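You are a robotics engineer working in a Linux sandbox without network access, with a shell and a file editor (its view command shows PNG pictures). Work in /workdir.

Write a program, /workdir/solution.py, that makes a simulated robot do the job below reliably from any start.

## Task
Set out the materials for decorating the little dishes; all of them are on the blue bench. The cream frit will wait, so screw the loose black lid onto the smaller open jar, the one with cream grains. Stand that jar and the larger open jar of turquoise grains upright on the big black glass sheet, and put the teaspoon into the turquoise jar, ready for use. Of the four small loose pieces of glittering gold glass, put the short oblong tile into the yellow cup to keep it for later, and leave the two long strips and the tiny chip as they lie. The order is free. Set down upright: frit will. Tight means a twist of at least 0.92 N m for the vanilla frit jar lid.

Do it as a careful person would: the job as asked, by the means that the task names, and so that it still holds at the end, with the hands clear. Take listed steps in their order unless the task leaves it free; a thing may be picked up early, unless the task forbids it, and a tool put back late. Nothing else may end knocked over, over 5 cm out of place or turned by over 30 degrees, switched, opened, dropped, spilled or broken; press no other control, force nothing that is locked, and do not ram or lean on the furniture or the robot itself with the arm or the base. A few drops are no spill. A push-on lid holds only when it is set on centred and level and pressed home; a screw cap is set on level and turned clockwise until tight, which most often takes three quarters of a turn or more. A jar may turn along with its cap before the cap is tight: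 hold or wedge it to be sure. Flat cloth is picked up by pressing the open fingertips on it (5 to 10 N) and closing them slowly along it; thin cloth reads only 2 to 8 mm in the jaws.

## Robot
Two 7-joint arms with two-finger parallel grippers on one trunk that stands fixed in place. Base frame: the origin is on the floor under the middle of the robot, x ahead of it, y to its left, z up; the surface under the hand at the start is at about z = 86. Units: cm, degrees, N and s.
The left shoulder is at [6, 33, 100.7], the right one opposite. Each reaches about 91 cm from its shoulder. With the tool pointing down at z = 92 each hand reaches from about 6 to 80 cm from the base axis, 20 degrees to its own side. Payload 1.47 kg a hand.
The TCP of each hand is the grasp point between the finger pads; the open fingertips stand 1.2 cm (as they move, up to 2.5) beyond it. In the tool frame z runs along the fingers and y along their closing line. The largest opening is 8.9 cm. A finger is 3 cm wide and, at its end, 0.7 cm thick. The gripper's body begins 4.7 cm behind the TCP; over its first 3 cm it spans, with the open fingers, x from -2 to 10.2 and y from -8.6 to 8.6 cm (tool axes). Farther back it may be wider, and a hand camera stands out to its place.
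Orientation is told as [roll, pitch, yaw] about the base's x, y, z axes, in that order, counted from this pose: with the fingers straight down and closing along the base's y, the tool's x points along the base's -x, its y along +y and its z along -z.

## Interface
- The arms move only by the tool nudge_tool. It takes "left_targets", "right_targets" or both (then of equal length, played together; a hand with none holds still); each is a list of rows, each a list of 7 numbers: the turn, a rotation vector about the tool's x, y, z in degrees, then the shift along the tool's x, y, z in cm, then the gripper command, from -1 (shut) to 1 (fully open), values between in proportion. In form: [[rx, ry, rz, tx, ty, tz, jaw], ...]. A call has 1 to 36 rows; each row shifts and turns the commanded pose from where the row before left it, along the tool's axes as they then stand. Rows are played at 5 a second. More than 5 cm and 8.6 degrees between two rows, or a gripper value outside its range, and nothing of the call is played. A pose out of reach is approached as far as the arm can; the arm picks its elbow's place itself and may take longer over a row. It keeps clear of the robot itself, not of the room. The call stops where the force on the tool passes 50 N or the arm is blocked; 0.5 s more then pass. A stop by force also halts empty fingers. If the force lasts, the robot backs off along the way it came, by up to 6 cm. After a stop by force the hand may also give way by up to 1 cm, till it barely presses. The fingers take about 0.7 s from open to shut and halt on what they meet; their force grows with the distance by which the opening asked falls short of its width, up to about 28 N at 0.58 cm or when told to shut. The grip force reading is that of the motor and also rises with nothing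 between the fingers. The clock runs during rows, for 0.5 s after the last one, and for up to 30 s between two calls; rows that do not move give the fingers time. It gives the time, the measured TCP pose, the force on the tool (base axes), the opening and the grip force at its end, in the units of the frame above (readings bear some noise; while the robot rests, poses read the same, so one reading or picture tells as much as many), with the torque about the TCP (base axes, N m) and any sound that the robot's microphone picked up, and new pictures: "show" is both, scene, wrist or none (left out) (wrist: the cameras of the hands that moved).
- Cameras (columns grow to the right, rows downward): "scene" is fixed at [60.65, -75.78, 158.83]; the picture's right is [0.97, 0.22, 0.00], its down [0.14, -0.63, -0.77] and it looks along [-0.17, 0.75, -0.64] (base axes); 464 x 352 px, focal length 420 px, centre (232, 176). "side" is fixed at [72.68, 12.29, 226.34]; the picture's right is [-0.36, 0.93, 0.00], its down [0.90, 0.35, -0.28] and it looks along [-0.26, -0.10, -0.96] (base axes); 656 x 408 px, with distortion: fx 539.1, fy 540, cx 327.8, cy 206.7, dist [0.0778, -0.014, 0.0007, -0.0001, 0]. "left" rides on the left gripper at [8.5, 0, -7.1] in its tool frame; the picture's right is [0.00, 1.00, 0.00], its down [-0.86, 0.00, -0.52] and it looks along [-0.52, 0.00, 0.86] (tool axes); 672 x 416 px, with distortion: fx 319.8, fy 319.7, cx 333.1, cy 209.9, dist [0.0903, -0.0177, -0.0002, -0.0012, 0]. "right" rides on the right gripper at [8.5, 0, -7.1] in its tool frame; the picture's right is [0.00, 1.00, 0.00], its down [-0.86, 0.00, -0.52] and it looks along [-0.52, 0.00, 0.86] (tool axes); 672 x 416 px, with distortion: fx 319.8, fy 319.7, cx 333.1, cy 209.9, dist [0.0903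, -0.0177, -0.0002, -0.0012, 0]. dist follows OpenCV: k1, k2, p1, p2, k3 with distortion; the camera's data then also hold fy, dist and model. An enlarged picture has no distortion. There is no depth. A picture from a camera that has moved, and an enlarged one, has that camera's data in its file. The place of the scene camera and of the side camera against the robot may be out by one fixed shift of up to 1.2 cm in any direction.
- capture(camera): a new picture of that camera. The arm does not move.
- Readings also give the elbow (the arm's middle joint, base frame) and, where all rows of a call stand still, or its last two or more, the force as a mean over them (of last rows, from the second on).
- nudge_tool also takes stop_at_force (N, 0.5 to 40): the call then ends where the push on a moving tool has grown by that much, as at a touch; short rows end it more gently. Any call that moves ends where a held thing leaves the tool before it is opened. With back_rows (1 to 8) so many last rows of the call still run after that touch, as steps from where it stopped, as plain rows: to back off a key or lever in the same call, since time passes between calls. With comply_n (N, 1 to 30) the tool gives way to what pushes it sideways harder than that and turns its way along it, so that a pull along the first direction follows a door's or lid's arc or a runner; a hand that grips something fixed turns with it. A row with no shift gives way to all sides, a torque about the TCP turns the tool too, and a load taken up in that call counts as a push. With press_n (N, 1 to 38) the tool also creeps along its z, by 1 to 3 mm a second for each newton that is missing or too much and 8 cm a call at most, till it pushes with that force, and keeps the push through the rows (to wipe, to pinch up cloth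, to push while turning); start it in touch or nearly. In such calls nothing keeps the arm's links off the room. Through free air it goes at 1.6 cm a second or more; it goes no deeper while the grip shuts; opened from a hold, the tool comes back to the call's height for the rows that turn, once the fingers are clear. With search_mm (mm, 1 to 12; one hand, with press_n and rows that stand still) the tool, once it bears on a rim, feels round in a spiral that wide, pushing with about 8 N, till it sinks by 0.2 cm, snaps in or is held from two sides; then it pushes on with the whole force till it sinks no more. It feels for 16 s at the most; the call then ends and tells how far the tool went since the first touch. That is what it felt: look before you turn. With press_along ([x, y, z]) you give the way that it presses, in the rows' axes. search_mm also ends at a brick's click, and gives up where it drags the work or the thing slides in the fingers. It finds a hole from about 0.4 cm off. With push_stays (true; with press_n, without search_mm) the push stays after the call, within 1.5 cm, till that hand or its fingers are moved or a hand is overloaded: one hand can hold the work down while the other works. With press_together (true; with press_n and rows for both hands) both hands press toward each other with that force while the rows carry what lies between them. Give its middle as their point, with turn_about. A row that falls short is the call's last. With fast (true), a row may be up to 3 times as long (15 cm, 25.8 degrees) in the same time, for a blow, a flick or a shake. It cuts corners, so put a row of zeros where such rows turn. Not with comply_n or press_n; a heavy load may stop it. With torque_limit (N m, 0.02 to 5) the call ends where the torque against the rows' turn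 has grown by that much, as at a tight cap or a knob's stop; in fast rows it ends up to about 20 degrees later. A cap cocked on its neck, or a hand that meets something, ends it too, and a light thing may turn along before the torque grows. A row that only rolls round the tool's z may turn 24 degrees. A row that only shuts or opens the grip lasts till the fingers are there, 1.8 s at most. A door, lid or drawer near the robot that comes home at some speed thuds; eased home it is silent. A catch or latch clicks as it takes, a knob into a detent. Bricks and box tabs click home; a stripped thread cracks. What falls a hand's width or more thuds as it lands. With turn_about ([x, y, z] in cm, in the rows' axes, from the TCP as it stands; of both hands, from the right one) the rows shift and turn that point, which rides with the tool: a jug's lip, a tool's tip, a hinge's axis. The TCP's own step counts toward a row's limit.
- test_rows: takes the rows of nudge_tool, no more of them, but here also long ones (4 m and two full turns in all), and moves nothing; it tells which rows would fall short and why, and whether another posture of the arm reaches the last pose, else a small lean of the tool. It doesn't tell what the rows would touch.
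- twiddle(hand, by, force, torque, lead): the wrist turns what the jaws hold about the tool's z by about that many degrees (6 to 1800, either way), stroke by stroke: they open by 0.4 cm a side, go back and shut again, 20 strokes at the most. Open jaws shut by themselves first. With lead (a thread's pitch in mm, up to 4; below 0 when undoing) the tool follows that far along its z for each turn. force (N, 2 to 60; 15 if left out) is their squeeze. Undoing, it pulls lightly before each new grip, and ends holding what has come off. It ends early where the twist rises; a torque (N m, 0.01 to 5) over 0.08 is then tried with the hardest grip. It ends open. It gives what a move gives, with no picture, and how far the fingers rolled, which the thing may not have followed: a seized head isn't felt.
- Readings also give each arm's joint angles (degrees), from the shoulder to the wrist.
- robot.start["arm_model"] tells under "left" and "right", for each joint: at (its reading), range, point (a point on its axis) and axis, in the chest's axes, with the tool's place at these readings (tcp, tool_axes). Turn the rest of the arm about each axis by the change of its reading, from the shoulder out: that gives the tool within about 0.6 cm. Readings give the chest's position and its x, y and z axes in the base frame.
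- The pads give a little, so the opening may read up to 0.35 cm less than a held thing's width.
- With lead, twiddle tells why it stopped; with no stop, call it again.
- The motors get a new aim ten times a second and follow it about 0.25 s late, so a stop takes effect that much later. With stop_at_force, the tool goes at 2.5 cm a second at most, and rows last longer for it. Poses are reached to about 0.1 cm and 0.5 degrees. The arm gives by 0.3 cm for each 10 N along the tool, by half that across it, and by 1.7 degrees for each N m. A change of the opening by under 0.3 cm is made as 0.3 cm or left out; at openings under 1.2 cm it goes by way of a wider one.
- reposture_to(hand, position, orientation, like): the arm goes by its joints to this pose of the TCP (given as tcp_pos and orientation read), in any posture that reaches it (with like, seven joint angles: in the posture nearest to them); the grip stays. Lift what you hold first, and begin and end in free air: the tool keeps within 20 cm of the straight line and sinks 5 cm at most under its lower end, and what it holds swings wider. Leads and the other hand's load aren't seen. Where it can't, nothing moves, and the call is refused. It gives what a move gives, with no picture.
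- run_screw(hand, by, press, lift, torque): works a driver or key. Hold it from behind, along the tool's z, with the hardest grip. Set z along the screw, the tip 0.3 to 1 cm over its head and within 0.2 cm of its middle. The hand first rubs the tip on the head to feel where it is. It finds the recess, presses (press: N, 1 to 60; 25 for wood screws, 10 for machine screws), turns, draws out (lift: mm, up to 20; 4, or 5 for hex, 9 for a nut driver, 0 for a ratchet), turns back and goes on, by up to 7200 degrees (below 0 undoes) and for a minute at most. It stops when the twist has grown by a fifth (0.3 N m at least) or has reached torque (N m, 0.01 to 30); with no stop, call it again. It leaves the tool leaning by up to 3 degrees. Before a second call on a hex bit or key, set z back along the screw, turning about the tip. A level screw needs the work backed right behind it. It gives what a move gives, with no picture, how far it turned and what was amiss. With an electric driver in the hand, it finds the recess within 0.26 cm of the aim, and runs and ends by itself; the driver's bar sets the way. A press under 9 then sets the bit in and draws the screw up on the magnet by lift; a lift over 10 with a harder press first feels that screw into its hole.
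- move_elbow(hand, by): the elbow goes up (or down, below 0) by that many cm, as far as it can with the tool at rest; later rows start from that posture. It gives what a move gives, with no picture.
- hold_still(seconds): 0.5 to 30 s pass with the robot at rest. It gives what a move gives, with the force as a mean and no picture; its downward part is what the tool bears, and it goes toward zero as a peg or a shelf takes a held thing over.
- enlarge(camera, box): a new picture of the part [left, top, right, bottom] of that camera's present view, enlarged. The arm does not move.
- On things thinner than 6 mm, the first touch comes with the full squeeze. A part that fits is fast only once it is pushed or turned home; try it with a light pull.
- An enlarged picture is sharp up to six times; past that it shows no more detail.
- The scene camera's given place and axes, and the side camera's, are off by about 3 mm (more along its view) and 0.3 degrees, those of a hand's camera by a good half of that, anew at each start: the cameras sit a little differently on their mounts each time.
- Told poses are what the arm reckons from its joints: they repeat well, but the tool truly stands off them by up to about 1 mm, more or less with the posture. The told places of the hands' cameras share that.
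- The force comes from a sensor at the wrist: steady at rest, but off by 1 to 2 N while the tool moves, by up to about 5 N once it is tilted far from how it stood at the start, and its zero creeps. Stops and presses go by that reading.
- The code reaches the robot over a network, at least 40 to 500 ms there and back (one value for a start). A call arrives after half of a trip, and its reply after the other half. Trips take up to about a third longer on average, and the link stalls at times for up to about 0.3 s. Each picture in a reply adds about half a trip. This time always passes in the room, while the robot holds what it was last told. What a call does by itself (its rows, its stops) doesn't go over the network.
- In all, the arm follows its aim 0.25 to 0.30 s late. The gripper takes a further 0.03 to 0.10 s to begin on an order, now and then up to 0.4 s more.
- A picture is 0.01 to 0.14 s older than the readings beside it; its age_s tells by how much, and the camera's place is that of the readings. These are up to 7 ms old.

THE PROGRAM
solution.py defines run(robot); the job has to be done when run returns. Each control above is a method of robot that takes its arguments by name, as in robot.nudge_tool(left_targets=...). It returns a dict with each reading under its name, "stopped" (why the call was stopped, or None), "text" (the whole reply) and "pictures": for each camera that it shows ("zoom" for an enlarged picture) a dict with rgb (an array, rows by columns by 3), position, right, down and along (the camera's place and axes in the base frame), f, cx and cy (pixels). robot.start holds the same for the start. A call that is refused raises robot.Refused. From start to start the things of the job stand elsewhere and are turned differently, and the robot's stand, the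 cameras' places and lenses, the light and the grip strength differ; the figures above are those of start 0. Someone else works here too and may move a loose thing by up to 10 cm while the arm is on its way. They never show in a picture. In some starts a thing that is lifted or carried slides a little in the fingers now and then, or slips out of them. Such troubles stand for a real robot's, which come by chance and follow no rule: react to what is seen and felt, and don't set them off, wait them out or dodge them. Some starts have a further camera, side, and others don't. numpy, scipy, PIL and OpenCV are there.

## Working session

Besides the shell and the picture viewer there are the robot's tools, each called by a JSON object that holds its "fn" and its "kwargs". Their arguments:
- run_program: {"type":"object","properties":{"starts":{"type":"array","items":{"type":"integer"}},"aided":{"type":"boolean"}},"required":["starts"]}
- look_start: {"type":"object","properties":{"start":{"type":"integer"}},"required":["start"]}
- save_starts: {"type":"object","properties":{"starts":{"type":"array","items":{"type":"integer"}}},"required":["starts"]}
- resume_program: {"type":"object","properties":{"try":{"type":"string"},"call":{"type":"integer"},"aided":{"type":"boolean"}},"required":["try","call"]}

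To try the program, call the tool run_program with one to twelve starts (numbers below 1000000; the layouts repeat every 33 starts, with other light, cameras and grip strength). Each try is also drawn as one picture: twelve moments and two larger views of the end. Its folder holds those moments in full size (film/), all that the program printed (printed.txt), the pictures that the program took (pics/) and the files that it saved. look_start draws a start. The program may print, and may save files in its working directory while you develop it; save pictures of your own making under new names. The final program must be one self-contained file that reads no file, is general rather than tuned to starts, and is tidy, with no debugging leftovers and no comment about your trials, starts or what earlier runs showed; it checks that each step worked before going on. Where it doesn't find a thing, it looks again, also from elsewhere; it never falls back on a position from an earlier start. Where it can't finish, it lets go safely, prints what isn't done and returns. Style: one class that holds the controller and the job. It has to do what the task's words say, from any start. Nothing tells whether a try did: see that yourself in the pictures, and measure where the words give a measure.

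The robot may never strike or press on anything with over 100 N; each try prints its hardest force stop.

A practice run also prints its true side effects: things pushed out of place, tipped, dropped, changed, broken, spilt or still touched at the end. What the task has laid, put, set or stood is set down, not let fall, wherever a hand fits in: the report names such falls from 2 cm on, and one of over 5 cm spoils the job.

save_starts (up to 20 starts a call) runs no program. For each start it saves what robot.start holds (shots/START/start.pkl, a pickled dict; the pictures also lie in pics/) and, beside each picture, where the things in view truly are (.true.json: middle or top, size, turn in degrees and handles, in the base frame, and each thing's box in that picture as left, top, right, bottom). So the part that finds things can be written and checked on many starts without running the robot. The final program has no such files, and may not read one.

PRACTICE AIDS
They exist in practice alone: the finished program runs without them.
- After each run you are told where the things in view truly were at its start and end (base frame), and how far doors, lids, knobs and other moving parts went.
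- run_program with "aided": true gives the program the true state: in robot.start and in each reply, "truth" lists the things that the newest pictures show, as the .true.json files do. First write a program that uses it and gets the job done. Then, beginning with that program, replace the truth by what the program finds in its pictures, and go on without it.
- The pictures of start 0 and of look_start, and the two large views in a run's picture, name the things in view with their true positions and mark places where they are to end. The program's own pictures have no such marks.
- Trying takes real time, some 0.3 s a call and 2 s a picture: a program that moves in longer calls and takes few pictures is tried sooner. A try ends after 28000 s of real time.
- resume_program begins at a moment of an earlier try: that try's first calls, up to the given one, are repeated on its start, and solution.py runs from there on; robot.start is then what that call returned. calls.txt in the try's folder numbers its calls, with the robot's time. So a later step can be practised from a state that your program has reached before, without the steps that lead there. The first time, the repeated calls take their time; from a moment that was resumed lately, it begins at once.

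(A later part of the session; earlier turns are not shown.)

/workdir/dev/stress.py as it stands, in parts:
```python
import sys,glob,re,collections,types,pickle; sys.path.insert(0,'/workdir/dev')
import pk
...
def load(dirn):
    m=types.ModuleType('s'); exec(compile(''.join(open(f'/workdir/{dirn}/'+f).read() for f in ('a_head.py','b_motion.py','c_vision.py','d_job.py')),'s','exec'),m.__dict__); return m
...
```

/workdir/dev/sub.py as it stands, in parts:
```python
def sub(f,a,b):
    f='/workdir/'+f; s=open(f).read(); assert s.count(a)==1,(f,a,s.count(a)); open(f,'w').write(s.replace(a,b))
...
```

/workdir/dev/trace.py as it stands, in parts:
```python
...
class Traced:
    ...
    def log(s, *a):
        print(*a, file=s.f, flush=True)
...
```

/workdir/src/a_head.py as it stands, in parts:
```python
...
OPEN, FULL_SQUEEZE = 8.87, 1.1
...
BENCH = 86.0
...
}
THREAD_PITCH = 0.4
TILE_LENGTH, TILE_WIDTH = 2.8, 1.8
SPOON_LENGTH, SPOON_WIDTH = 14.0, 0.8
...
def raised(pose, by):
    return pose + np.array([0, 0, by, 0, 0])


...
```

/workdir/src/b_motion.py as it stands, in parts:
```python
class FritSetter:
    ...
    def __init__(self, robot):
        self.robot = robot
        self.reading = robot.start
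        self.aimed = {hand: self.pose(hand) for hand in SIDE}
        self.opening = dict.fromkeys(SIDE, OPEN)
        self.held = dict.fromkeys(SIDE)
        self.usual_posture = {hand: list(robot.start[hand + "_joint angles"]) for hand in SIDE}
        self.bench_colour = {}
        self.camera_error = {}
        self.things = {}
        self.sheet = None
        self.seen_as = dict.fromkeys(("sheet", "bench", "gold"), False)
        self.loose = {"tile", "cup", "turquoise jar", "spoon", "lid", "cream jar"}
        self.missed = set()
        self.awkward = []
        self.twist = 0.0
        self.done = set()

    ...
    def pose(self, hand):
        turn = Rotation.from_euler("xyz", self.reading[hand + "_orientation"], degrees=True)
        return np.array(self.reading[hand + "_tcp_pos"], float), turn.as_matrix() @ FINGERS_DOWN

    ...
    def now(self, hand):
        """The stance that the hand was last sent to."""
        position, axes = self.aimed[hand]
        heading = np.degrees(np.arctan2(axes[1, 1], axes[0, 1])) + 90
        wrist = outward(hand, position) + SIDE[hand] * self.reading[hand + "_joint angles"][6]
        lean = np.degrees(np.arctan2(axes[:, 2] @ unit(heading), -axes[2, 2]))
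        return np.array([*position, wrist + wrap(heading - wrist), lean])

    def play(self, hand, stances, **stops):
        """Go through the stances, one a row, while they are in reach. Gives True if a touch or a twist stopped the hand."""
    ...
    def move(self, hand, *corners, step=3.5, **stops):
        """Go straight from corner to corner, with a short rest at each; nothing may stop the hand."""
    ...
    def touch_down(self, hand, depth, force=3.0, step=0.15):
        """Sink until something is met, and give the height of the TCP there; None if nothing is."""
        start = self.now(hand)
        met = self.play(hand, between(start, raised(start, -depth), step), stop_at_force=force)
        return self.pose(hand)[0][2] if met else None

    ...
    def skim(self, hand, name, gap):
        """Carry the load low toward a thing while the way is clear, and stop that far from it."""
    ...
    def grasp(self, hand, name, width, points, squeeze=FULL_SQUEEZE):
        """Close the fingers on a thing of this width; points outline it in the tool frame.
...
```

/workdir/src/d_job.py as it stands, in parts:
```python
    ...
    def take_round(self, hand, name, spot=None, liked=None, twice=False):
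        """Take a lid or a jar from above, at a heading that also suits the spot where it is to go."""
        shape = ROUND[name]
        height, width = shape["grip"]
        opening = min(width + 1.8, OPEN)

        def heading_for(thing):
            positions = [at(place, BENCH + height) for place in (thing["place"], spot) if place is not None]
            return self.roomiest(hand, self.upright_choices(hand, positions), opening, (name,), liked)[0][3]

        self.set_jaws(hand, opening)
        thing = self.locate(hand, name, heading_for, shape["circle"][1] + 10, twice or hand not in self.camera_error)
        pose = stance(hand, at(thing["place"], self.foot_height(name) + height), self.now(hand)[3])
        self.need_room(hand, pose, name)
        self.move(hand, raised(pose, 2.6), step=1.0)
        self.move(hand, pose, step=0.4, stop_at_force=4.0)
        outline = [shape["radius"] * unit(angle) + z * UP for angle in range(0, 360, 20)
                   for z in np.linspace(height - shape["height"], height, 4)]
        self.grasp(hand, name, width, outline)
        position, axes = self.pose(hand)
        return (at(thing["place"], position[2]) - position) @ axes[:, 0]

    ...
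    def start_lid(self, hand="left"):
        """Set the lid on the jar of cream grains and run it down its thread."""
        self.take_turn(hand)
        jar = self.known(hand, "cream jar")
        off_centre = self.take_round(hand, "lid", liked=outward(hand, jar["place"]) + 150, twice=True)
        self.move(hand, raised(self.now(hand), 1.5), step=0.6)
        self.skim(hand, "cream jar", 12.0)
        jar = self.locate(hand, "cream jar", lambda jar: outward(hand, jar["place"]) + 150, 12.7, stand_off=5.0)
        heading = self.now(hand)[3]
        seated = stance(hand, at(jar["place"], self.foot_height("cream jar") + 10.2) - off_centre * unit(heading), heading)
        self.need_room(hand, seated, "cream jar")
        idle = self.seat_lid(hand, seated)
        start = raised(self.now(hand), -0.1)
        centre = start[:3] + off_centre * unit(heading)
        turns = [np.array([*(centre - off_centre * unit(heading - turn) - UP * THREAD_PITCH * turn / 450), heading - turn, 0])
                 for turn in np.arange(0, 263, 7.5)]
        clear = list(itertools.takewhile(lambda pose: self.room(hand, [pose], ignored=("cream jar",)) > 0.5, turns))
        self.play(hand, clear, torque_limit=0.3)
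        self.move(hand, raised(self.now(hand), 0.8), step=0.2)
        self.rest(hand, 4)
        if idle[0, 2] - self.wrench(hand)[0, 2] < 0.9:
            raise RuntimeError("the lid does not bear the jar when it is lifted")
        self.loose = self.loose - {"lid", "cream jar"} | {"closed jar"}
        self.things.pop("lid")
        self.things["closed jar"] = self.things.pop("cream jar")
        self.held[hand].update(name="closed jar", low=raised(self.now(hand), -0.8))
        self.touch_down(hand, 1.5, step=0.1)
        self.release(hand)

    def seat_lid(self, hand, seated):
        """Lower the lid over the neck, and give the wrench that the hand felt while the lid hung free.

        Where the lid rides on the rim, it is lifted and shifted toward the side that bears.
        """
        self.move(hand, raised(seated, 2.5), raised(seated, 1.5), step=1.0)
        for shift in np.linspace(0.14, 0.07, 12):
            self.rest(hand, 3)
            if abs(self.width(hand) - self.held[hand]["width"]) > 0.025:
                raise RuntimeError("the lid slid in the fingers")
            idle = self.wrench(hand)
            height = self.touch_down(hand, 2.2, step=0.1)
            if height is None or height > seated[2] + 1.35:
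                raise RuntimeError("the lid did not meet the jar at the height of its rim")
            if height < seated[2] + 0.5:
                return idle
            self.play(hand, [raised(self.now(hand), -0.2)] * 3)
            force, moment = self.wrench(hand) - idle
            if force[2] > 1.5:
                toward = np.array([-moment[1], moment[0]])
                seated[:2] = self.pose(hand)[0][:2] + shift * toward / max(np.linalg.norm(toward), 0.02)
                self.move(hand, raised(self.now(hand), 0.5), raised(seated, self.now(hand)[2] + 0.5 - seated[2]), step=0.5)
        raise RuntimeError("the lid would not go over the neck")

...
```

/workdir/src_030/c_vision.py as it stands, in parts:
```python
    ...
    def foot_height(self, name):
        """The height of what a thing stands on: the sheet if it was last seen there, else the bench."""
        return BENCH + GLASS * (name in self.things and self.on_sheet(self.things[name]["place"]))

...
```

```bash
cd /workdir; n=$(grep -n "FREE HANDS" runs/032_start154/log.txt | head -1 | cut -d: -f1); sed -n "$((n-16)),$((n+42))p" runs/032_start154/log.txt | grep -v "None$\|find cup\|find lid\|find cream\|find turq" | sed -e 's/stopped in row \([0-9]*\) ([a-z]* hand): /r\1 /' | cut -c1-190; echo; grep "start_lid>take_round\|set_down" runs/030_start140/log.txt | cut -c1-150
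```

```text
45 111.6 take_turn>to_viewpoint>fly l n2 p=[35.97,62.05,120.03] o=[0.1,0.1,-44.8] F=[0.2,-0.1,-0.2] M=[0.01,0.04,0.0] w=1.33 g=0.0 q7=96 
46 113.0 put_spoon>take_spoon>set_jaws r n2 p=[58.56,-9.58,105.21] o=[0.1,0.2,-13.9] F=[0.5,0.0,-0.3] M=[0.01,0.08,0.0] w=2.75 g=0.1 q7=-148 
47 120.9 locate>sight>fly r n36 p=[28.91,-33.41,102.02] o=[0.0,-0.3,80.3] F=[-0.1,0.0,-0.4] M=[0.0,0.01,-0.02] w=2.75 g=0.0 q7=105 
48 122.3 locate>sight>fly r n4 p=[28.11,-34.08,99.91] o=[0.1,-0.2,73.2] F=[0.2,-0.1,0.3] M=[0.02,0.03,0.0] w=2.75 g=0.0 q7=110 
49 take_spoon>locate>sight capture {'camera': 'right'} 
        find spoon {'place': [28.61, -34.06], 'heading': -107.74, 'score': 0.84}
        find spoon {'place': [28.61, -34.06], 'heading': -107.74, 'score': 0.84}
50 126.2 take_spoon>pinch>land r n12 p=[29.64,-30.71,90.45] o=[0.2,29.8,72.4] F=[0.6,0.0,-0.2] M=[-0.02,0.08,-0.04] w=2.75 g=0.1 q7=136 
51 127.4 take_spoon>pinch>land r n3 p=[29.64,-30.72,90.47] o=[0.2,29.8,72.4] F=[0.5,-0.1,-0.3] M=[-0.02,0.07,-0.03] w=2.75 g=0.0 q7=136 
52 130.5 pinch>land>touch_down r n17 p=[29.68,-30.65,88.93] o=[0.2,29.8,72.4] F=[0.2,-0.2,0.4] M=[0.0,0.08,-0.04] w=2.75 g=0.0 q7=137 STOP r13 the force on the tool changed by as much as was
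53 131.6 pinch>grasp>set_jaws r n2 p=[29.68,-30.65,88.93] o=[0.2,29.8,72.4] F=[0.4,-0.3,-0.3] M=[0.01,0.07,-0.03] w=0.0 g=22.6 q7=137 
54 132.4 take_spoon>pinch>grasp r n1 p=[29.68,-30.65,88.93] o=[0.2,29.8,72.4] F=[0.3,-0.1,-0.2] M=[0.01,0.06,-0.02] w=0.0 g=22.0 q7=137 
55 133.6 pinch>grasp>set_jaws r n2 p=[29.69,-30.64,88.94] o=[0.2,29.8,72.4] F=[0.2,-0.1,0.3] M=[0.03,0.06,-0.03] w=1.39 g=0.0 q7=137 
FREE HANDS
56 136.3 freed>free_hands>withdraw r n10 p=[29.66,-30.68,107.01] o=[0.2,29.8,72.4] F=[0.3,-0.2,-0.2] M=[0.01,0.05,-0.03] w=1.39 g=0.1 q7=124 
57 137.3 take_turn>to_viewpoint>fly l n2 p=[35.99,62.02,120.01] o=[0.1,0.1,-44.8] F=[0.4,0.1,0.1] M=[-0.02,0.07,-0.01] w=1.33 g=0.1 q7=96 
58 145.2 surveys>to_viewpoint>fly r n36 p=[34.15,-15.01,123.73] o=[0.1,4.8,-46.9] F=[0.2,-0.1,0.0] M=[0.0,0.03,-0.01] w=1.39 g=0.0 q7=-78 
59 147.4 surveys>to_viewpoint>fly r n8 p=[35.02,-12.0,126.95] o=[-0.1,0.1,0.0] F=[0.0,-0.1,-0.1] M=[0.02,0.01,-0.01] w=1.39 g=0.0 q7=-123 
60 149.2 to_viewpoint>unwind>reposture r n0 p=[35.02,-11.95,126.98] o=[-0.1,-0.1,0.0] F=[-0.3,-0.2,-0.1] M=[0.03,-0.03,-0.01] w=1.39 g=0.0 q7=-139 
61 150.3 to_viewpoint>unwind>fly r n2 p=[34.96,-12.04,126.98] o=[0.0,-0.1,0.0] F=[-0.2,-0.3,-0.3] M=[0.04,-0.03,-0.01] w=1.39 g=0.0 q7=-139 
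62 put_spoon>surveys capture {'camera': 'right'} 
        find spoon {'place': [28.64, -43.18], 'heading': -103.16, 'score': 0.86}
63 154.5 put_spoon>take_spoon>set_jaws r n2 p=[34.97,-12.03,126.98] o=[0.0,-0.1,0.0] F=[-0.2,-0.4,-0.2] M=[0.06,-0.03,-0.01] w=2.79 g=0.0 q7=-139 
64 162.4 locate>sight>fly r n36 p=[28.88,-41.55,103.22] o=[0.1,-0.4,91.7] F=[0.0,-0.3,-0.3] M=[0.04,0.0,-0.01] w=2.79 g=0.1 q7=71 
65 164.0 locate>sight>fly r n5 p=[28.57,-43.22,99.9] o=[0.2,-0.2,77.1] F=[-0.1,-0.3,-0.3] M=[0.04,0.0,-0.01] w=2.79 g=0.0 q7=81 
66 take_spoon>locate>sight capture {'camera': 'right'} 
        find spoon {'place': [28.98, -43.17], 'heading': -103.25, 'score': 0.97}
        find spoon {'place': [28.98, -43.17], 'heading': -103.25, 'score': 0.97}
67 167.8 take_spoon>pinch>land r n12 p=[29.68,-39.71,90.39] o=[0.2,29.9,76.9] F=[0.3,-0.3,0.0] M=[0.04,0.06,-0.03] w=2.79 g=0.1 q7=110 
68 169.0 take_spoon>pinch>land r n3 p=[29.68,-39.72,90.4] o=[0.2,29.9,76.9] F=[0.4,-0.3,0.1] M=[0.04,0.07,-0.03] w=2.79 g=0.0 q7=110 
69 172.2 pinch>land>touch_down r n17 p=[29.72,-39.75,88.94] o=[0.2,29.9,76.9] F=[-0.1,-0.5,0.5] M=[0.06,0.01,-0.01] w=2.79 g=0.1 q7=112 STOP r13 the force on the tool changed by as much as w
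70 173.2 pinch>grasp>set_jaws r n2 p=[29.73,-39.75,88.95] o=[0.1,29.9,76.9] F=[0.3,-0.3,0.6] M=[0.06,0.02,-0.02] w=0.82 g=27.8 q7=112 
71 174.1 take_spoon>pinch>grasp r n1 p=[29.73,-39.75,88.95] o=[0.2,29.9,76.9] F=[0.3,-0.3,0.7] M=[0.07,0.02,-0.01] w=0.82 g=28.4 q7=112 
72 175.6 put_spoon>take_spoon>pinch r n4 p=[29.68,-39.73,90.73] o=[0.1,29.9,76.9] F=[0.3,-0.5,-0.4] M=[0.03,0.06,-0.04] w=0.0 g=22.4 q7=110 STOP r4 the held thing left the tool; the commande
73 177.2 take_spoon>pinch>check_hold r n0 p=[29.68,-39.74,90.72] o=[0.2,29.9,76.9] F=[0.3,-0.5,-0.3] M=[0.05,0.05,-0.04] w=0.0 g=21.7 q7=110 
FREE HANDS
74 178.2 withdraw>release>set_jaws r n2 p=[29.68,-39.74,90.72] o=[0.2,29.9,76.9] F=[0.3,-0.6,-0.4] M=[0.05,0.06,-0.04] w=1.19 g=0.0 q7=110 
75 180.7 freed>free_hands>withdraw r n9 p=[29.66,-39.77,106.99] o=[0.1,29.8,76.8] F=[0.3,-0.4,0.0] M=[0.06,0.05,-0.03] w=1.19 g=0.1 q7=97 
76 181.7 take_turn>to_viewpoint>fly l n2 p=[36.0,62.0,120.01] o=[0.1,0.1,-44.8] F=[0.1,0.0,-0.2] M=[0.0,0.03,-0.01] w=1.33 g=0.1 q7=96 
77 189.6 surveys>to_viewpoint>fly r n36 p=[34.31,-16.03,124.2] o=[0.2,4.5,-40.6] F=[-0.1,-0.3,-0.5] M=[0.05,-0.02,-0.02] w=1.19 g=0.1 q7=-96 
78 191.6 surveys>to_viewpoint>fly r n7 p=[35.02,-12.09,127.01] o=[-0.1,0.0,0.1] F=[0.2,-0.2,-0.3] M=[0.02,0.03,-0.02] w=1.19 g=0.0 q7=-136 
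79 put_spoon>surveys capture {'camera': 'right'} 
        find spoon {'place': [27.97, -42.75], 'heading': -105.42, 'score': 0.59}
80 195.4 to_viewpoint>fly>lift_elbow r n0 p=[35.02,-12.1,127.0] o=[-0.1,0.0,0.0] F=[0.1,-0.1,-0.3] M=[0.01,0.01,-0.02] w=1.19 g=0.0 q7=-135 
     | right hand out of reach, approached as far as the arm can: row 1
81 198.6 surveys>to_viewpoint>fly r n13 p=[45.03,-18.08,121.99] o=[-0.2,0.0,-89.9] F=[0.1,-0.5,-0.2] M=[0.06,0.03,-0.01] w=1.19 g=0.1 q7=-66 
82 put_spoon>surveys capture {'camera': 'right'} 

78 209.4 start_lid>take_round>set_jaws l n2 p=[36.01,62.03,120.0] o=[0.0,0.1,-45.2] F=[-0.5,0.0,0.2] M=[0.01,-0.07,0.0] w=8.57 g=0.0 q7=96 
83 226.4 start_lid>take_round l n8 p=[41.14,13.99,90.76] o=[0.0,-0.1,-88.3] F=[-0.6,0.3,0.0] M=[-0.04,-0.09,0.0] w=8.57 g=0.0 q7=122 
84 228.9 start_lid>take_round l n8 p=[41.11,13.97,88.16] o=[0.0,-0.1,-88.3] F=[-0.2,0.3,0.0] M=[-0.04,-0.04,0.0] w=8.57 g=0.0 q7=122 
86 231.9 start_lid>take_round>grasp l n1 p=[41.11,13.96,88.19] o=[0.0,-0.2,-88.4] F=[0.0,0.1,0.1] M=[-0.01,-0.01,0.0] w=6.61 g=27.7 q7=122 
93 246.9 free_hands>set_down>fly l n12 p=[35.83,6.79,97.63] o=[0.0,-0.1,-88.4] F=[-0.5,0.1,0.0] M=[-0.01,-0.07,0.0] w=6.55 g=26.5 q7=135 
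94 254.5 free_hands>set_down>touch_down l n35 p=[35.89,6.74,88.02] o=[0.0,-0.1,-88.4] F=[-0.4,0.0,0.4] M=[0.02,-0.03,-0.01] w=6.55 g=26.3 q7=134 STOP 
95 255.9 set_down>release>set_jaws l n2 p=[35.89,6.74,88.02] o=[0.0,-0.1,-88.4] F=[-0.2,0.1,-0.1] M=[-0.01,-0.03,0.0] w=7.16 g=0.1 q7=134 
98 261.6 start_lid>take_round>set_jaws l n2 p=[35.87,6.78,107.01] o=[0.0,-0.1,-88.4] F=[-0.6,0.2,-0.1] M=[-0.03,-0.09,0.0] w=8.57 g=0.0 q7=134 
106 284.9 start_lid>take_round l n8 p=[36.0,6.76,90.82] o=[0.0,0.0,-91.4] F=[-0.5,0.1,0.2] M=[-0.02,-0.08,0.0] w=8.57 g=0.0 q7=131 
107 287.3 start_lid>take_round l n8 p=[35.99,6.76,88.22] o=[0.0,0.0,-91.4] F=[-0.5,0.2,0.1] M=[-0.03,-0.08,0.0] w=8.57 g=0.0 q7=131 
109 289.9 start_lid>take_round>grasp l n1 p=[35.98,6.75,88.24] o=[0.0,0.0,-91.4] F=[-0.5,0.0,0.2] M=[0.0,-0.08,0.0] w=6.61 g=28.3 q7=131 
```

```bash
cd /workdir; cat > /tmp/e2.py <<'EOF'
import sys
sys.path.insert(0, "/workdir/dev")
from sub import *
sub(A, '''THREAD_PITCH = 0.4
''', '''# The lid's height over the jar's foot when it is set on the neck, how far the neck then reaches into it, and the pitch.
LID_SEAT, LID_DEPTH, THREAD_PITCH = 8.04, 0.96, 0.4
''')
sub(B, '''        self.awkward = []
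''', '''        self.awkward = []
        self.seat_play = 0.2
''')
sub(D, '''        self.grasp(hand, name, width, outline)
''', '''        self.grasp(hand, name, width, outline, width if name == "lid" else FULL_SQUEEZE)
''')
sub(D, '''        self.move(hand, raised(self.now(hand), 1.5), step=0.6)
        self.skim(hand, "cream jar", 12.0)
''', '''        height = self.pose(hand)[0][2] - self.foot_height("lid") + LID_SEAT
        self.move(hand, raised(self.now(hand), 1.5), step=0.6)
        self.skim(hand, "cream jar", 12.0)
''')
sub(D, '''self.foot_height("cream jar") + 10.2) - off_centre''', '''self.foot_height("cream jar") + height) - off_centre''')
sub(D, '''            height = self.touch_down(hand, 2.2, step=0.1)
            if height is None or height > seated[2] + 1.35:
                raise RuntimeError("the lid did not meet the jar at the height of its rim")
            if height < seated[2] + 0.5:
                return idle
''', '''            above = (self.touch_down(hand, 2.2, step=0.1) or BENCH) - seated[2]
            if abs(above) < self.seat_play:
                return idle
            if abs(above - LID_DEPTH) > self.seat_play:
                self.seat_play = min(self.seat_play + 0.05, 0.45)
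                raise RuntimeError("the lid met the jar neither at its rim nor at its thread")
''')
sub(D, '''        Where the lid rides on the rim, it is lifted and shifted toward the side that bears.
''', '''        Where the lid rides on the rim, it is lifted and shifted toward the side that bears. Where it meets the jar at
        another height, it may sit askew in the fingers and is taken anew; the next try allows a little more play.
''')
EOF
python3 /tmp/e2.py; dev/build.sh dev; grep -n "def start_lid" -A 56 src/d_job.py
```

```text
1312 solution.py
320:    def start_lid(self, hand="left"):
321-        """Set the lid on the jar of cream grains and run it down its thread."""
322-        self.take_turn(hand)
323-        jar = self.known(hand, "cream jar")
324-        off_centre = self.take_round(hand, "lid", liked=outward(hand, jar["place"]) + 150, twice=True)
325-        height = self.pose(hand)[0][2] - self.foot_height("lid") + LID_SEAT
326-        self.move(hand, raised(self.now(hand), 1.5), step=0.6)
327-        self.skim(hand, "cream jar", 12.0)
328-        jar = self.locate(hand, "cream jar", lambda jar: outward(hand, jar["place"]) + 150, 12.7, stand_off=5.0)
329-        heading = self.now(hand)[3]
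330-        seated = stance(hand, at(jar["place"], self.foot_height("cream jar") + height) - off_centre * unit(heading), heading)
331-        self.need_room(hand, seated, "cream jar")
332-        idle = self.seat_lid(hand, seated)
333-        start = raised(self.now(hand), -0.1)
334-        centre = start[:3] + off_centre * unit(heading)
335-        turns = [np.array([*(centre - off_centre * unit(heading - turn) - UP * THREAD_PITCH * turn / 450), heading - turn, 0])
336-                 for turn in np.arange(0, 263, 7.5)]
337-        clear = list(itertools.takewhile(lambda pose: self.room(hand, [pose], ignored=("cream jar",)) > 0.5, turns))
338-        self.play(hand, clear, torque_limit=0.3)
339-        self.move(hand, raised(self.now(hand), 0.8), step=0.2)
340-        self.rest(hand, 4)
341-        if idle[0, 2] - self.wrench(hand)[0, 2] < 0.9:
342-            raise RuntimeError("the lid does not bear the jar when it is lifted")
343-        self.loose = self.loose - {"lid", "cream jar"} | {"closed jar"}
344-        self.things.pop("lid")
345-        self.things["closed jar"] = self.things.pop("cream jar")
346-        self.held[hand].update(name="closed jar", low=raised(self.now(hand), -0.8))
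347-        self.touch_down(hand, 1.5, step=0.1)
348-        self.release(hand)
349-
350-    def seat_lid(self, hand, seated):
351-        """Lower the lid over the neck, and give the wrench that the hand felt while the lid hung free.
352-
353-        Where the lid rides on the rim, it is lifted and shifted toward the side that bears. Where it meets the jar at
354-        another height, it may sit askew in the fingers and is taken anew; the next try allows a little more play.
355-        """
356-        self.move(hand, raised(seated, 2.5), raised(seated, 1.5), step=1.0)
357-        for shift in np.linspace(0.14, 0.07, 12):
358-            self.rest(hand, 3)
359-            if abs(self.width(hand) - self.held[hand]["width"]) > 0.025:
360-                raise RuntimeError("the lid slid in the fingers")
361-            idle = self.wrench(hand)
362-            above = (self.touch_down(hand, 2.2, step=0.1) or BENCH) - seated[2]
363-            if abs(above) < self.seat_play:
364-                return idle
365-            if abs(above - LID_DEPTH) > self.seat_play:
366-                self.seat_play = min(self.seat_play + 0.05, 0.45)
367-                raise RuntimeError("the lid met the jar neither at its rim nor at its thread")
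368-            self.play(hand, [raised(self.now(hand), -0.2)] * 3)
369-            force, moment = self.wrench(hand) - idle
370-            if force[2] > 1.5:
371-                toward = np.array([-moment[1], moment[0]])
372-                seated[:2] = self.pose(hand)[0][:2] + shift * toward / max(np.linalg.norm(toward), 0.02)
373-                self.move(hand, raised(self.now(hand), 0.5), raised(seated, self.now(hand)[2] + 0.5 - seated[2]), step=0.5)
374-        raise RuntimeError("the lid would not go over the neck")
375-
376-    def holding_stances(self, place):
```

```bash
cd /workdir; cat > /tmp/mv.py <<'EOF'
import glob,re,numpy as np
for f in sorted(glob.glob('/workdir/runs/02[3-9]_*/log.txt')+glob.glob('/workdir/runs/03*_*/log.txt')):
    last={}; out=[]; call=''; touched=set(); cn=0
    for l in open(f):
        m=re.match(r'(\d+) ',l)
        if m:
            call=l.split()[1] if 'capture' in l else l.split()[2]; cn=m[1]
            if 'grasp ' in l:
                for k,n in (('take_tile','tile'),('take_spoon','spoon'),('start_lid','lid'),('make_room','tile'),('make_room','spoon')):
                    if k in l: last.pop(n,None)
                if 'carry' in l: carry=True; last.pop('turquoise jar',None) if ' r ' in l else (last.pop('closed jar',None))
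            continue
        m=re.match(r"\s+find ([a-z ]+) \{'place': \[([-\d.]+), ([-\d.]+)\].*'score': ([\d.]+)",l)
        if m and float(m[4])>0.66:
            n=m[1]; p=np.array([float(m[2]),float(m[3])])
            if n in last and np.linalg.norm(p-last[n][0])>2.2: out.append('%s %.0fcm calls %s-%s (%s)'%(n,np.linalg.norm(p-last[n][0]),last[n][1],cn,call))
            last[n]=(p,cn)
    if out: print(f.split('/')[-2],'; '.join(out))
EOF
python3 /tmp/mv.py; echo; grep -h "put_spoon>touch_down" runs/03*/log.txt | sed -e 's/.*p=\[[^,]*,[^,]*,\([0-9.]*\)\].* w=\([0-9.]*\).* q7=[-0-9]* \(STOP\)\?.*/\1\3/' | tr '\n' ' '
```

```text
023_start100 tile 4cm calls 0-0 (); tile 4cm calls 0-5 (take_tile>locate>sight); turquoise 18cm calls 34-44 (stand_turquoise>locate>sight); closed 24cm calls 136-147 (stand_vanilla>locate>sight)
023_start101 tile 4cm calls 0-0 (); turquoise 16cm calls 33-43 (stand_turquoise>locate>sight); closed 27cm calls 127-141 (stand_vanilla>locate>sight)
023_start102 turquoise 15cm calls 37-47 (stand_turquoise>locate>sight); closed 14cm calls 140-150 (stand_vanilla>locate>sight)
023_start103 turquoise 19cm calls 56-66 (stand_turquoise>locate>sight)
023_start104 turquoise 28cm calls 34-45 (stand_turquoise>locate>sight); closed 14cm calls 145-155 (stand_vanilla>locate>sight)
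023_start105 tile 3cm calls 0-0 (); tile 3cm calls 0-5 (locate>search>surveys); turquoise 27cm calls 39-50 (stand_turquoise>locate>sight); closed 30cm calls 145-156 (stand_vanilla>locate>sight)
023_start106 tile 6cm calls 0-0 (); tile 4cm calls 0-5 (take_tile>locate>sight); turquoise 18cm calls 36-46 (stand_turquoise>locate>sight); closed 32cm calls 135-146 (stand_vanilla>locate>sight)
023_start107 tile 4cm calls 0-0 (); tile 4cm calls 0-5 (take_tile>locate>sight); turquoise 21cm calls 33-44 (stand_turquoise>locate>sight); closed 32cm calls 167-178 (stand_vanilla>locate>sight)
023_start108 turquoise 26cm calls 46-57 (stand_turquoise>locate>sight); closed 5cm calls 304-315 (stand_vanilla>free_spots>surveys); closed 28cm calls 318-330 (stand_vanilla>locate>sight)
023_start109 turquoise 24cm calls 34-45 (stand_turquoise>locate>sight); closed 20cm calls 151-161 (stand_vanilla>locate>sight)
023_start110 turquoise 19cm calls 34-44 (stand_turquoise>locate>sight); closed 30cm calls 139-150 (stand_vanilla>locate>sight)
023_start111 turquoise 21cm calls 33-43 (stand_turquoise>locate>sight); closed 15cm calls 130-140 (stand_vanilla>locate>sight)
026_start112 spoon 48cm calls 0-0 (); tile 5cm calls 0-7 (locate>search>surveys); turquoise 29cm calls 38-49 (stand_turquoise>locate>sight)
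026_start113 turquoise 22cm calls 35-46 (stand_turquoise>locate>sight); closed 31cm calls 163-174 (stand_vanilla>locate>sight)
026_start114 tile 4cm calls 0-0 (); tile 4cm calls 0-5 (take_tile>locate>sight); turquoise 18cm calls 34-44 (stand_turquoise>locate>sight); closed 29cm calls 168-179 (stand_vanilla>locate>sight)
026_start115 turquoise 15cm calls 34-44 (stand_turquoise>locate>sight); closed 26cm calls 139-151 (stand_vanilla>locate>sight)
026_start116 turquoise 21cm calls 34-44 (stand_turquoise>locate>sight); closed 32cm calls 145-156 (stand_vanilla>locate>sight)
026_start117 tile 6cm calls 0-0 (); tile 4cm calls 0-5 (take_tile>locate>sight); turquoise 2cm calls 59-71 (stand_turquoise>free_spots>surveys); turquoise 26cm calls 74-85 (stand_turquoise>locate>sight); closed 28cm calls 198-209 (stand_vanilla>locate>sight)
026_start118 turquoise 17cm calls 34-44 (stand_turquoise>locate>sight); closed 34cm calls 150-161 (stand_vanilla>locate>sight)
026_start119 turquoise 24cm calls 34-46 (stand_turquoise>locate>sight); closed 13cm calls 134-144 (stand_vanilla>locate>sight)
026_start120 turquoise 16cm calls 34-44 (stand_turquoise>locate>sight); closed 28cm calls 140-151 (stand_vanilla>locate>sight)
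026_start121 turquoise 20cm calls 34-44 (stand_turquoise>locate>sight); closed 33cm calls 134-146 (stand_vanilla>locate>sight)
026_start122 tile 4cm calls 0-0 (); tile 5cm calls 0-5 (take_tile>locate>sight); turquoise 17cm calls 63-74 (stand_turquoise>locate>sight)
026_start123 turquoise 20cm calls 34-46 (stand_turquoise>free_spots>surveys); turquoise 11cm calls 49-59 (stand_turquoise>locate>sight); closed 23cm calls 235-246 (stand_vanilla>locate>sight)
028_start114 tile 4cm calls 0-0 (); tile 4cm calls 0-5 (take_tile>locate>sight)
028_start122 tile 4cm calls 0-0 (); tile 5cm calls 0-5 (take_tile>locate>sight)
028_start126 tile 3cm calls 0-0 (); tile 3cm calls 0-5 (take_tile>locate>sight)
028_start132 tile 37cm calls 0-0 (); tile 37cm calls 0-6 (locate>search>surveys); tile 3cm calls 6-8 (locate>search>surveys)
029_start129 tile 5cm calls 2-10 (bench_spot>free_spots>surveys)
030_start133 tile 3cm calls 0-0 (); tile 3cm calls 0-5 (take_tile>locate>sight)
030_start135 tile 34cm calls 0-0 (); tile 34cm calls 0-6 (take_tile>locate>sight)
030_start138 tile 4cm calls 0-0 (); tile 4cm calls 0-5 (locate>known>surveys)
030_start139 tile 4cm calls 0-0 (); tile 4cm calls 0-5 (take_tile>locate>sight); tile 6cm calls 24-28 (locate>known>surveys)
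030_start143 tile 4cm calls 0-0 (); tile 3cm calls 0-5 (take_tile>locate>sight)
031_start117 tile 6cm calls 0-0 (); tile 4cm calls 0-5 (take_tile>locate>sight)
031_start133 tile 3cm calls 0-0 (); tile 3cm calls 0-5 (take_tile>locate>sight)
032_start144 tile 5cm calls 0-0 (); tile 4cm calls 0-6 (take_tile>locate>sight)
032_start145 tile 4cm calls 0-0 (); tile 4cm calls 0-5 (take_tile>locate>sight)
032_start147 tile 4cm calls 0-0 (); tile 4cm calls 0-5 (take_tile>locate>sight)
032_start149 tile 4cm calls 0-0 (); tile 4cm calls 0-5 (take_tile>locate>sight)
032_start150 tile 3cm calls 0-0 (); tile 3cm calls 0-5 (take_tile>locate>sight)
032_start151 tile 4cm calls 0-0 (); tile 4cm calls 0-6 (take_tile>locate>sight)

101.88 99.01STOP 101.81 98.71STOP 101.9 99.07STOP 101.83 98.84STOP 101.88 99.04STOP 101.7 99.05STOP 101.65 99.03STOP 101.89 98.81STOP 101.76 98.81STOP 101.66 99.14STOP 102.01 99.36STOP 102.01 98.76STOP 101.77 98.42STOP 101.88 98.8STOP 101.81 98.89STOP 101.94 98.42STOP 101.87 98.57STOP 101.75 97.73STOP 101.51 98.8STOP 101.74 98.56STOP 101.8 99.61STOP 101.59 98.92STOP 101.68 98.95STOP 102.04 98.67STOP 101.72 98.36STOP 101.72 99.07STOP 101.92 99.24STOP 101.95 98.72STOP 101.74 97.83STOP 101.84 98.79STOP 
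```

```bash
cd /workdir; cat runs/02[3-9]_*/printed.txt runs/03*/printed.txt | grep -a "Setback\|While" | sed -e 's/vanilla/cream/' | sort | uniq -c | sort -rn; grep -a -l "missed" runs/0*/printed.txt
```

```text
     12 Setback in start_lid: the lid slid in the fingers
     11 Setback in put_spoon: the right hand fell short of its aim
     10 Setback in put_spoon: the spoon slipped out of the fingers
      9 Setback in put_spoon: the fingers did not get down to the spoon
      8 Setback in keep_tile: the fingers missed the tile
      6 While freeing the right hand: the right hand fell short of its aim
      6 Setback in stand_cream: the left hand fell short of its aim
      5 Setback in keep_tile: the tile slipped out of the fingers
      4 Setback in stand_turquoise: the turquoise jar slipped out of the fingers
      3 Setback in stand_turquoise: the turquoise slipped out of the fingers
      3 Setback in stand_cream: the closed jar slipped out of the fingers
      3 Setback in put_spoon: the fingers missed the spoon
      2 Setback in start_lid: the right hand fell short of its aim
      2 Setback in start_lid: the lid does not bear the jar when it is lifted
      2 Setback in start_lid: row 1 steps farther than a row can; nothing moved
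      2 Setback in stand_cream: the closed slipped out of the fingers
      2 Setback in put_spoon: row 1 steps farther than a row can; nothing moved
      1 While freeing the left hand: the left hand was stopped: stopped in row 1 (left hand): the held thing left the tool; the commanded pose is now the measured one
      1 While freeing the left hand: the closed jar slid in the fingers
      1 Setback in start_lid: the lid would not go over the neck
      1 Setback in stand_cream: the closed jar slid in the fingers
      1 Setback in keep_tile: the tile did not get down into the cup
runs/015_start5/printed.txt
runs/018_start43/printed.txt
runs/018_start48/printed.txt
runs/018_start7/printed.txt
runs/021_start44/printed.txt
runs/022_start46/printed.txt
runs/026_start122/printed.txt
runs/028_start124/printed.txt
runs/028_start125/printed.txt
runs/032_start154/printed.txt
```

```bash
cd /workdir; for f in runs/015_start5 runs/018_start43 runs/018_start48 runs/018_start7 runs/021_start44 runs/022_start46 runs/026_start122 runs/028_start124 runs/028_start125; do echo "$f: $(grep -a "Setback" $f/printed.txt | cut -c12-90 | uniq -c | tr '\n' '|')"; done; grep -a -l "fell short\|row 1 steps" runs/02[3-9]_*/printed.txt runs/03*/printed.txt
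```

```text
runs/015_start5:       1 keep_tile: the tile slipped out of the fingers|      1 put_spoon: the fingers missed the spoon|      3 tighten_lid: the closed is nowhere to be seen|
runs/018_start43:       2 keep_tile: the tile slipped out of the fingers|      1 put_spoon: the fingers missed the spoon|      1 start_lid: the lid slid in the fingers|      1 stand_vanilla: the closed jar does not stand where it was set|
runs/018_start48:       1 keep_tile: the fingers missed the tile|      1 keep_tile: there is no room for the left hand at the tile|      1 keep_tile: the fingers missed the tile|      1 stand_vanilla: the closed jar does not stand where it was set|      3 stand_vanilla: the left hand fell short of its aim|
runs/018_start7:       1 put_spoon: the fingers missed the spoon|
runs/021_start44: 
runs/022_start46: 
runs/026_start122:       1 keep_tile: the tile slipped out of the fingers|      8 keep_tile: the fingers missed the tile|
runs/028_start124:       1 put_spoon: the fingers missed the spoon|
runs/028_start125:       1 stand_turquoise: the turquoise jar slipped out of the fingers|      1 put_spoon: the spoon slipped out of the fingers|      1 put_spoon: the fingers missed the spoon|
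runs/023_start107/printed.txt
runs/023_start108/printed.txt
runs/024_start107/printed.txt
runs/026_start114/printed.txt
runs/026_start123/printed.txt
runs/030_start133/printed.txt
```

```bash
cd /workdir; ls dev; ls shots/0 shots/0/pics | head -30; python3 - <<'EOF'
import json,glob,numpy as np,itertools
rows=[]
for s in range(33):
    T={}
    for f in glob.glob(f'/workdir/shots/{s}/pics/*.true.json'):
        d=json.load(open(f))
        d=d if isinstance(d,list) else d.get('things',d)
        for t in d: T[t['name']]=t
    if s==0: print(T['teaspoon'])
    g=lambda n: np.array(T[n]['middle'][:2]) if n in T else np.array([np.nan]*2)
    lid=g('vanilla frit jar lid'); off=lid-[41,14]
    P={k:g(n)-off for k,n in dict(cup='frit cup',cream='vanilla frit jar',turq='turquoise frit jar',spoon='teaspoon',lid='vanilla frit jar lid').items()}
    rows.append(P)
    print(s,off.round(0),{k:v.round(0).tolist() for k,v in P.items() if k!='lid'})
for k in rows[0]:
    a=np.array([r[k] for r in rows]); print(k,np.nanmin(a,0),np.nanmax(a,0),np.nanmean(a,0))
for a,b in itertools.combinations(rows[0],2):
    d=np.sort([np.linalg.norm(r[a]-r[b]) for r in rows]); print(a,b,d[:4].round(1))
EOF
```

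```text
all.txt
base.py
build.sh
common.py
crop.py
e1.py
e2.py
e3.py
e4.py
e5.py
e6.py
e7.py
fstat.py
holds.py
inj.py
kin.py
lg.sh
m.py
mont.py
pk.py
spn.py
st.py
stress.py
sub.py
trace.py
vis.py
vt.py
vv.py
x_elbow.py
x_hold.py
x_seat.py
x_sheet.py
x_spoon.py
x_tile.py
shots/0:
pics
start.pkl

shots/0/pics:
000_left.json
000_left.png
000_left.true.json
000_right.json
000_right.png
000_right.true.json
000_scene.json
000_scene.png
000_scene.true.json
000_side.json
000_side.png
000_side.true.json
{'name': 'teaspoon', 'centre': [31.6, -30.6, 86.7], 'size': [14.0, 2.9, 1.4], 'yaw': 93.0, 'tilt': 0, 'foot_top_z': [86.0, 87.4], 'handles': [[31.7, -32.5, 86.7]]}Traceback (most recent call last):
  File "<stdin>", line 11, in <module>
  File "<stdin>", line 10, in <lambda>
KeyError: 'middle'
```

```bash
cd /workdir; python3 - <<'EOF'
import json,glob,numpy as np,itertools
rows=[]
for s in range(33):
    T={}
    for f in glob.glob(f'/workdir/shots/{s}/pics/*.true.json'):
        d=json.load(open(f))
        d=d if isinstance(d,list) else d.get('things',d)
        for t in d: T[t['name']]=t
    g=lambda n: np.array(T[n]['centre'][:2]) if n in T else np.array([np.nan]*2)
    lid=g('vanilla frit jar lid'); off=lid-[41,14]
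    P={k:g(n)-off for k,n in dict(cup='frit cup',cream='vanilla frit jar',turq='turquoise frit jar',spoon='teaspoon',lid='vanilla frit jar lid').items()}
    rows.append(P)
    print(s,off.round(0).tolist(),[v.round(0).astype(int).tolist() for k,v in P.items() if k!='lid'])
for k in rows[0]:
    a=np.array([r[k] for r in rows]); print(k,np.nanmin(a,0),np.nanmax(a,0),np.nanmean(a,0))
for a,b in itertools.combinations(rows[0],2):
    d=np.sort([np.linalg.norm(r[a]-r[b]) for r in rows]); print(a,b,d[:4].round(1))
EOF
cat dev/kin.py | head -40; cat dev/trace.py
```

```text
0 [0.0, 5.0] [[28, 17], [30, 5], [39, -10], [32, -36]]
1 [0.0, 0.0] [[39, 40], [35, 4], [41, -19], [38, -33]]
2 [0.0, 0.0] [[37, 24], [35, -5], [43, -18], [40, -38]]
3 [0.0, -5.0] [[33, 26], [46, 2], [45, -20], [34, -43]]
4 [0.0, -5.0] [[40, 45], [41, -9], [46, -29], [46, -42]]
5 [0.0, 5.0] [[45, 42], [46, 1], [31, -22], [39, -48]]
6 [nan, nan] [[-9223372036854775808, -9223372036854775808], [-9223372036854775808, -9223372036854775808], [-9223372036854775808, -9223372036854775808], [-9223372036854775808, -9223372036854775808]]
7 [0.0, 5.0] [[60, 24], [29, 16], [44, -26], [30, -14]]
8 [0.0, 0.0] [[56, 34], [29, -4], [38, -19], [36, -45]]
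9 [0.0, 0.0] [[52, 26], [31, 1], [42, -17], [44, -51]]
10 [0.0, 5.0] [[44, 38], [42, -5], [36, -21], [33, -38]]
11 [0.0, 5.0] [[43, 52], [30, 4], [40, -10], [33, -30]]
12 [0.0, -5.0] [[45, 30], [48, 5], [39, -9], [41, -44]]
13 [5.0, 5.0] [[30, 25], [32, 4], [30, -14], [32, -41]]
14 [0.0, 5.0] [[38, 41], [30, 15], [38, -7], [50, -25]]
15 [0.0, 0.0] [[32, 38], [30, 5], [44, -4], [36, -49]]
16 [5.0, 0.0] [[45, 24], [36, -6], [47, -17], [31, -33]]
17 [0.0, -5.0] [[46, 40], [30, 16], [38, -12], [28, -9]]
18 [0.0, 0.0] [[28, 32], [32, -2], [30, -15], [46, -28]]
19 [0.0, 0.0] [[49, 31], [30, -12], [41, -13], [40, -47]]
20 [0.0, 0.0] [[56, 31], [47, 3], [46, -35], [33, -13]]
21 [0.0, 5.0] [[40, 36], [31, 7], [46, -18], [46, -47]]
22 [0.0, 5.0] [[47, 40], [32, -15], [44, -27], [29, -39]]
23 [0.0, -5.0] [[29, 34], [46, 3], [43, -17], [41, -45]]
24 [5.0, 0.0] [[48, 37], [38, -2], [36, -19], [38, -37]]
25 [0.0, 5.0] [[44, 43], [38, -2], [35, -20], [44, -36]]
26 [5.0, 0.0] [[41, 36], [46, 1], [32, -14], [47, -51]]
27 [0.0, 0.0] [[30, 16], [35, 4], [42, -16], [38, -35]]
28 [0.0, 0.0] [[48, 3], [29, 12], [47, -20], [34, -17]]
29 [0.0, 5.0] [[41, 48], [45, -3], [47, -18], [37, -24]]
30 [0.0, 0.0] [[36, 34], [32, -17], [45, -19], [34, -36]]
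31 [5.0, -5.0] [[32, 41], [30, -13], [46, -17], [34, -34]]
32 [0.0, 5.0] [[38, 33], [47, 4], [42, -12], [30, -22]]
cup [28.1  3. ] [59.7 52.3] [41.21875  33.184375]
cream [ 28.6 -17. ] [47.7 16.1] [36.1875  0.5   ]
turq [ 29.7 -35.4] [47.4 -4.1] [ 40.83125 -17.275  ]
spoon [ 27.6 -51.1] [49.7 -9.4] [ 37.2375   -35.278125]
lid [41. 14.] [41. 14.] [41. 14.]
cup cream [12.  13.2 20.9 21. ]
cup turq [22.7 28.8 33.9 38.5]
cup spoon [24.1 48.5 50.1 52. ]
cup lid [10.4 10.8 11.1 13. ]
cream turq [11.6 12.3 13.5 14.9]
cream spoon [19.2 21.2 21.3 22.1]
cream lid [11.  11.5 11.7 11.8]
turq spoon [11.2 11.6 13.3 13.5]
turq lid [18.4 21.1 22.7 24. ]
spoon lid [27.  28.5 30.4 31.6]
class Kin:
    def __init__(s,start,h):
        m=start['arm_model'][h]; C=np.array(start['chest axes']).T; c=np.array(start['chest position'])
        s.at=np.array(m['at']); s.lo,s.hi=np.array(m['range']).T
        s.P=np.array(m['point'])@C.T+c; s.A=np.array(m['axis'])@C.T; s.A/=np.linalg.norm(s.A,axis=1)[:,None]
        s.tcp=C@np.array(m['tcp'])+c; s.R=Rot.from_matrix(C@np.array(m['tool_axes']).T).as_matrix()
    def fk(s,q):
        R=np.eye(3);t=np.zeros(3);P=[];A=[]
        Rs=Rot.from_rotvec(s.A*np.radians(np.array(q)-s.at)[:,None]).as_matrix()
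        for i in range(7):
            P.append(R@s.P[i]+t);A.append(R@s.A[i])
            t=t+R@(s.P[i]-Rs[i]@s.P[i]); R=R@Rs[i]
        return R@s.tcp+t,R@s.R,np.array(P),np.array(A)
    def ik(s,p,R,q,n=60):
        q=np.array(q,float)
        for _ in range(n):
            t,Q,P,A=s.fk(q)
            e=np.r_[(p-t)/25,Rot.from_matrix(R@Q.T).as_rotvec()]
            if np.abs(e).max()<1e-3: return q
            J=np.r_[np.cross(A,t-P).T/25,A.T]
            dq=np.degrees(J.T@np.linalg.solve(J@J.T+1e-3*np.eye(6),e)); dq*=min(1,25/np.abs(dq).max())
            q=np.clip(q+dq,s.lo,s.hi)
        return None
def hold_R(head,tilt):
    "camera up, fingers toward head, dipping by tilt"
    return tool(head+180,-(90-tilt))


# ---- development tracing
LIMIT = 10
SHORT={'frit cup':'cup','vanilla frit jar lid':'lid','turquoise frit jar':'tur','vanilla frit jar':'van','teaspoon':'spn','dichroic glass tile':'tile'}
class Traced:
    def __init__(s, robot):
        s.r = robot; s.start = robot.start; s.Refused = robot.Refused; s.f = open('log.txt', 'w'); s.n = 0; s.job = None; s.views = 0
    def log(s, *a):
        print(*a, file=s.f, flush=True)
    def __getattr__(s, name):
        def call(**kw):
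            import sys
            fr = sys._getframe(1); chain = []
            while fr and fr.f_code.co_name != 'run':
                chain.append(fr.f_code.co_name); fr = fr.f_back
            try: rep = getattr(s.r, name)(**kw)
            except s.Refused as e:
                s.log('REFUSED', name, e); raise
            s.n += 1
            where = '>'.join([c for c in chain[::-1] if c not in ('play','move','rest','look','stand_jar') and c[0] != '<'][-3:])
            if 'clock' in rep:
                h = kw.get('hand') or ('left' if 'left_targets' in kw else 'right')
                s.log(f"{s.n} {rep['clock']} {where} {h[0]} n{len(kw.get(h+'_targets',[]))} p={rep[h+'_tcp_pos']} o={rep[h+'_orientation']} F={rep[h+'_wrist_force']} M={rep[h+'_moment']} w={rep[h+'_gripper_width']} g={rep[h+'_grasp_force']} q7={rep[h+'_joint angles'][6]:.0f} {('STOP '+str(rep['stopped'])[:90]) if rep['stopped'] else ''}".replace(', ', ','))
                for ln in rep['text'].split('\n'):
                    if not ln.startswith(('left_', 'right_', 'chest', 'clock', 'left joints', 'right joints', 'stopped in')) and 'mean' not in ln: s.log('     |', ln[:200])
            else:
                s.log(s.n, where, name, kw, ' '.join(f"{SHORT[t['name']]}{t['centre']}/{t['yaw']:.0f}/{t['tilt']}".replace(', ', ',') for t in rep.get('truth', []) if t['name'] in SHORT))
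            return rep
        return call


def run(robot):
    import pickle
    t = Traced(robot); job = FritSetter(t)
    find = job.find
    def logged(view, name, area=WORK_AREA):
        f = find(view, name, area)
        t.log('        find', name, f and {k: np.round(v, 2).tolist() for k, v in f.items()}); return f
    job.find = logged
    develop = job.develop
    def kept(hand, picture):
        pickle.dump(dict(pic=picture, hand=hand, rep={k: v for k, v in job.reading.items() if k not in ('pictures', 'truth')}, held=job.held, err=job.camera_error, bench=job.bench_colour), open(f'v{t.n:03d}_{hand}.pkl', 'wb'))
        return develop(hand, picture)
    job.develop = kept
    free = job.free_hands; count = []
    def freed():
        t.log('FREE HANDS'); free(); count.append(1)
        if len(count) > LIMIT: raise SystemExit
    job.free_hands = freed
    try: job.run()
    except SystemExit: print("aborted")
    finally: t.log('camera error', job.camera_error)<stdin>:13: RuntimeWarning: invalid value encountered in cast
```

```bash
cd /workdir; python3 - <<'EOF'
import json,glob
T={}
for f in glob.glob('/workdir/shots/1/pics/*.true.json'):
    d=json.load(open(f)); d=d if isinstance(d,list) else d.get('things',d)
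    for t in d: T[t['name']]=t
for n,t in T.items(): print(n,t.get('centre'),t.get('size'),t.get('yaw'))
EOF
cat dev/pk.py
```

```text
dichroic glass tile [66.3, 13.7, 86.4] [2.8, 1.8, 0.3] -123.0
frit cup [38.6, 40.0, 88.8] [6.8, 6.6, 5.5] 88.0
vanilla frit jar [35.0, 3.8, 90.5] [7.4, 7.4, 9.0] -54.0
big black glass sheet [66.4, -0.7, 86.1] [40.1, 27.7, 0.3] -90.0
turquoise frit jar [40.7, -19.1, 91.5] [8.0, 8.0, 11.0] 102.0
teaspoon [38.2, -33.1, 86.7] [14.0, 2.9, 1.4] 136.0
vanilla frit jar lid [41.0, 14.0, 86.8] [6.7, 6.6, 1.6] -90.0
import pickle, sys, numpy as np, cv2
sys.path.insert(0,'/workdir')
import importlib.util
def module():
    import types
    m=types.ModuleType('sol')
    src=''.join(open('/workdir/src/'+f).read() for f in ('a_head.py','b_motion.py','c_vision.py','d_job.py'))
    exec(compile(src,'sol','exec'),m.__dict__); return m
S=module()
class R: pass
def view(f, err=True):
    d=pickle.load(open(f,'rb')); r=R(); r.start=d['rep']; j=S.FritSetter(r)
    j.bench_colour=d['bench']; j.held=d['held']
    if err: j.camera_error=d['err']
    return j, j.develop(d['hand'], d['pic']), d
```

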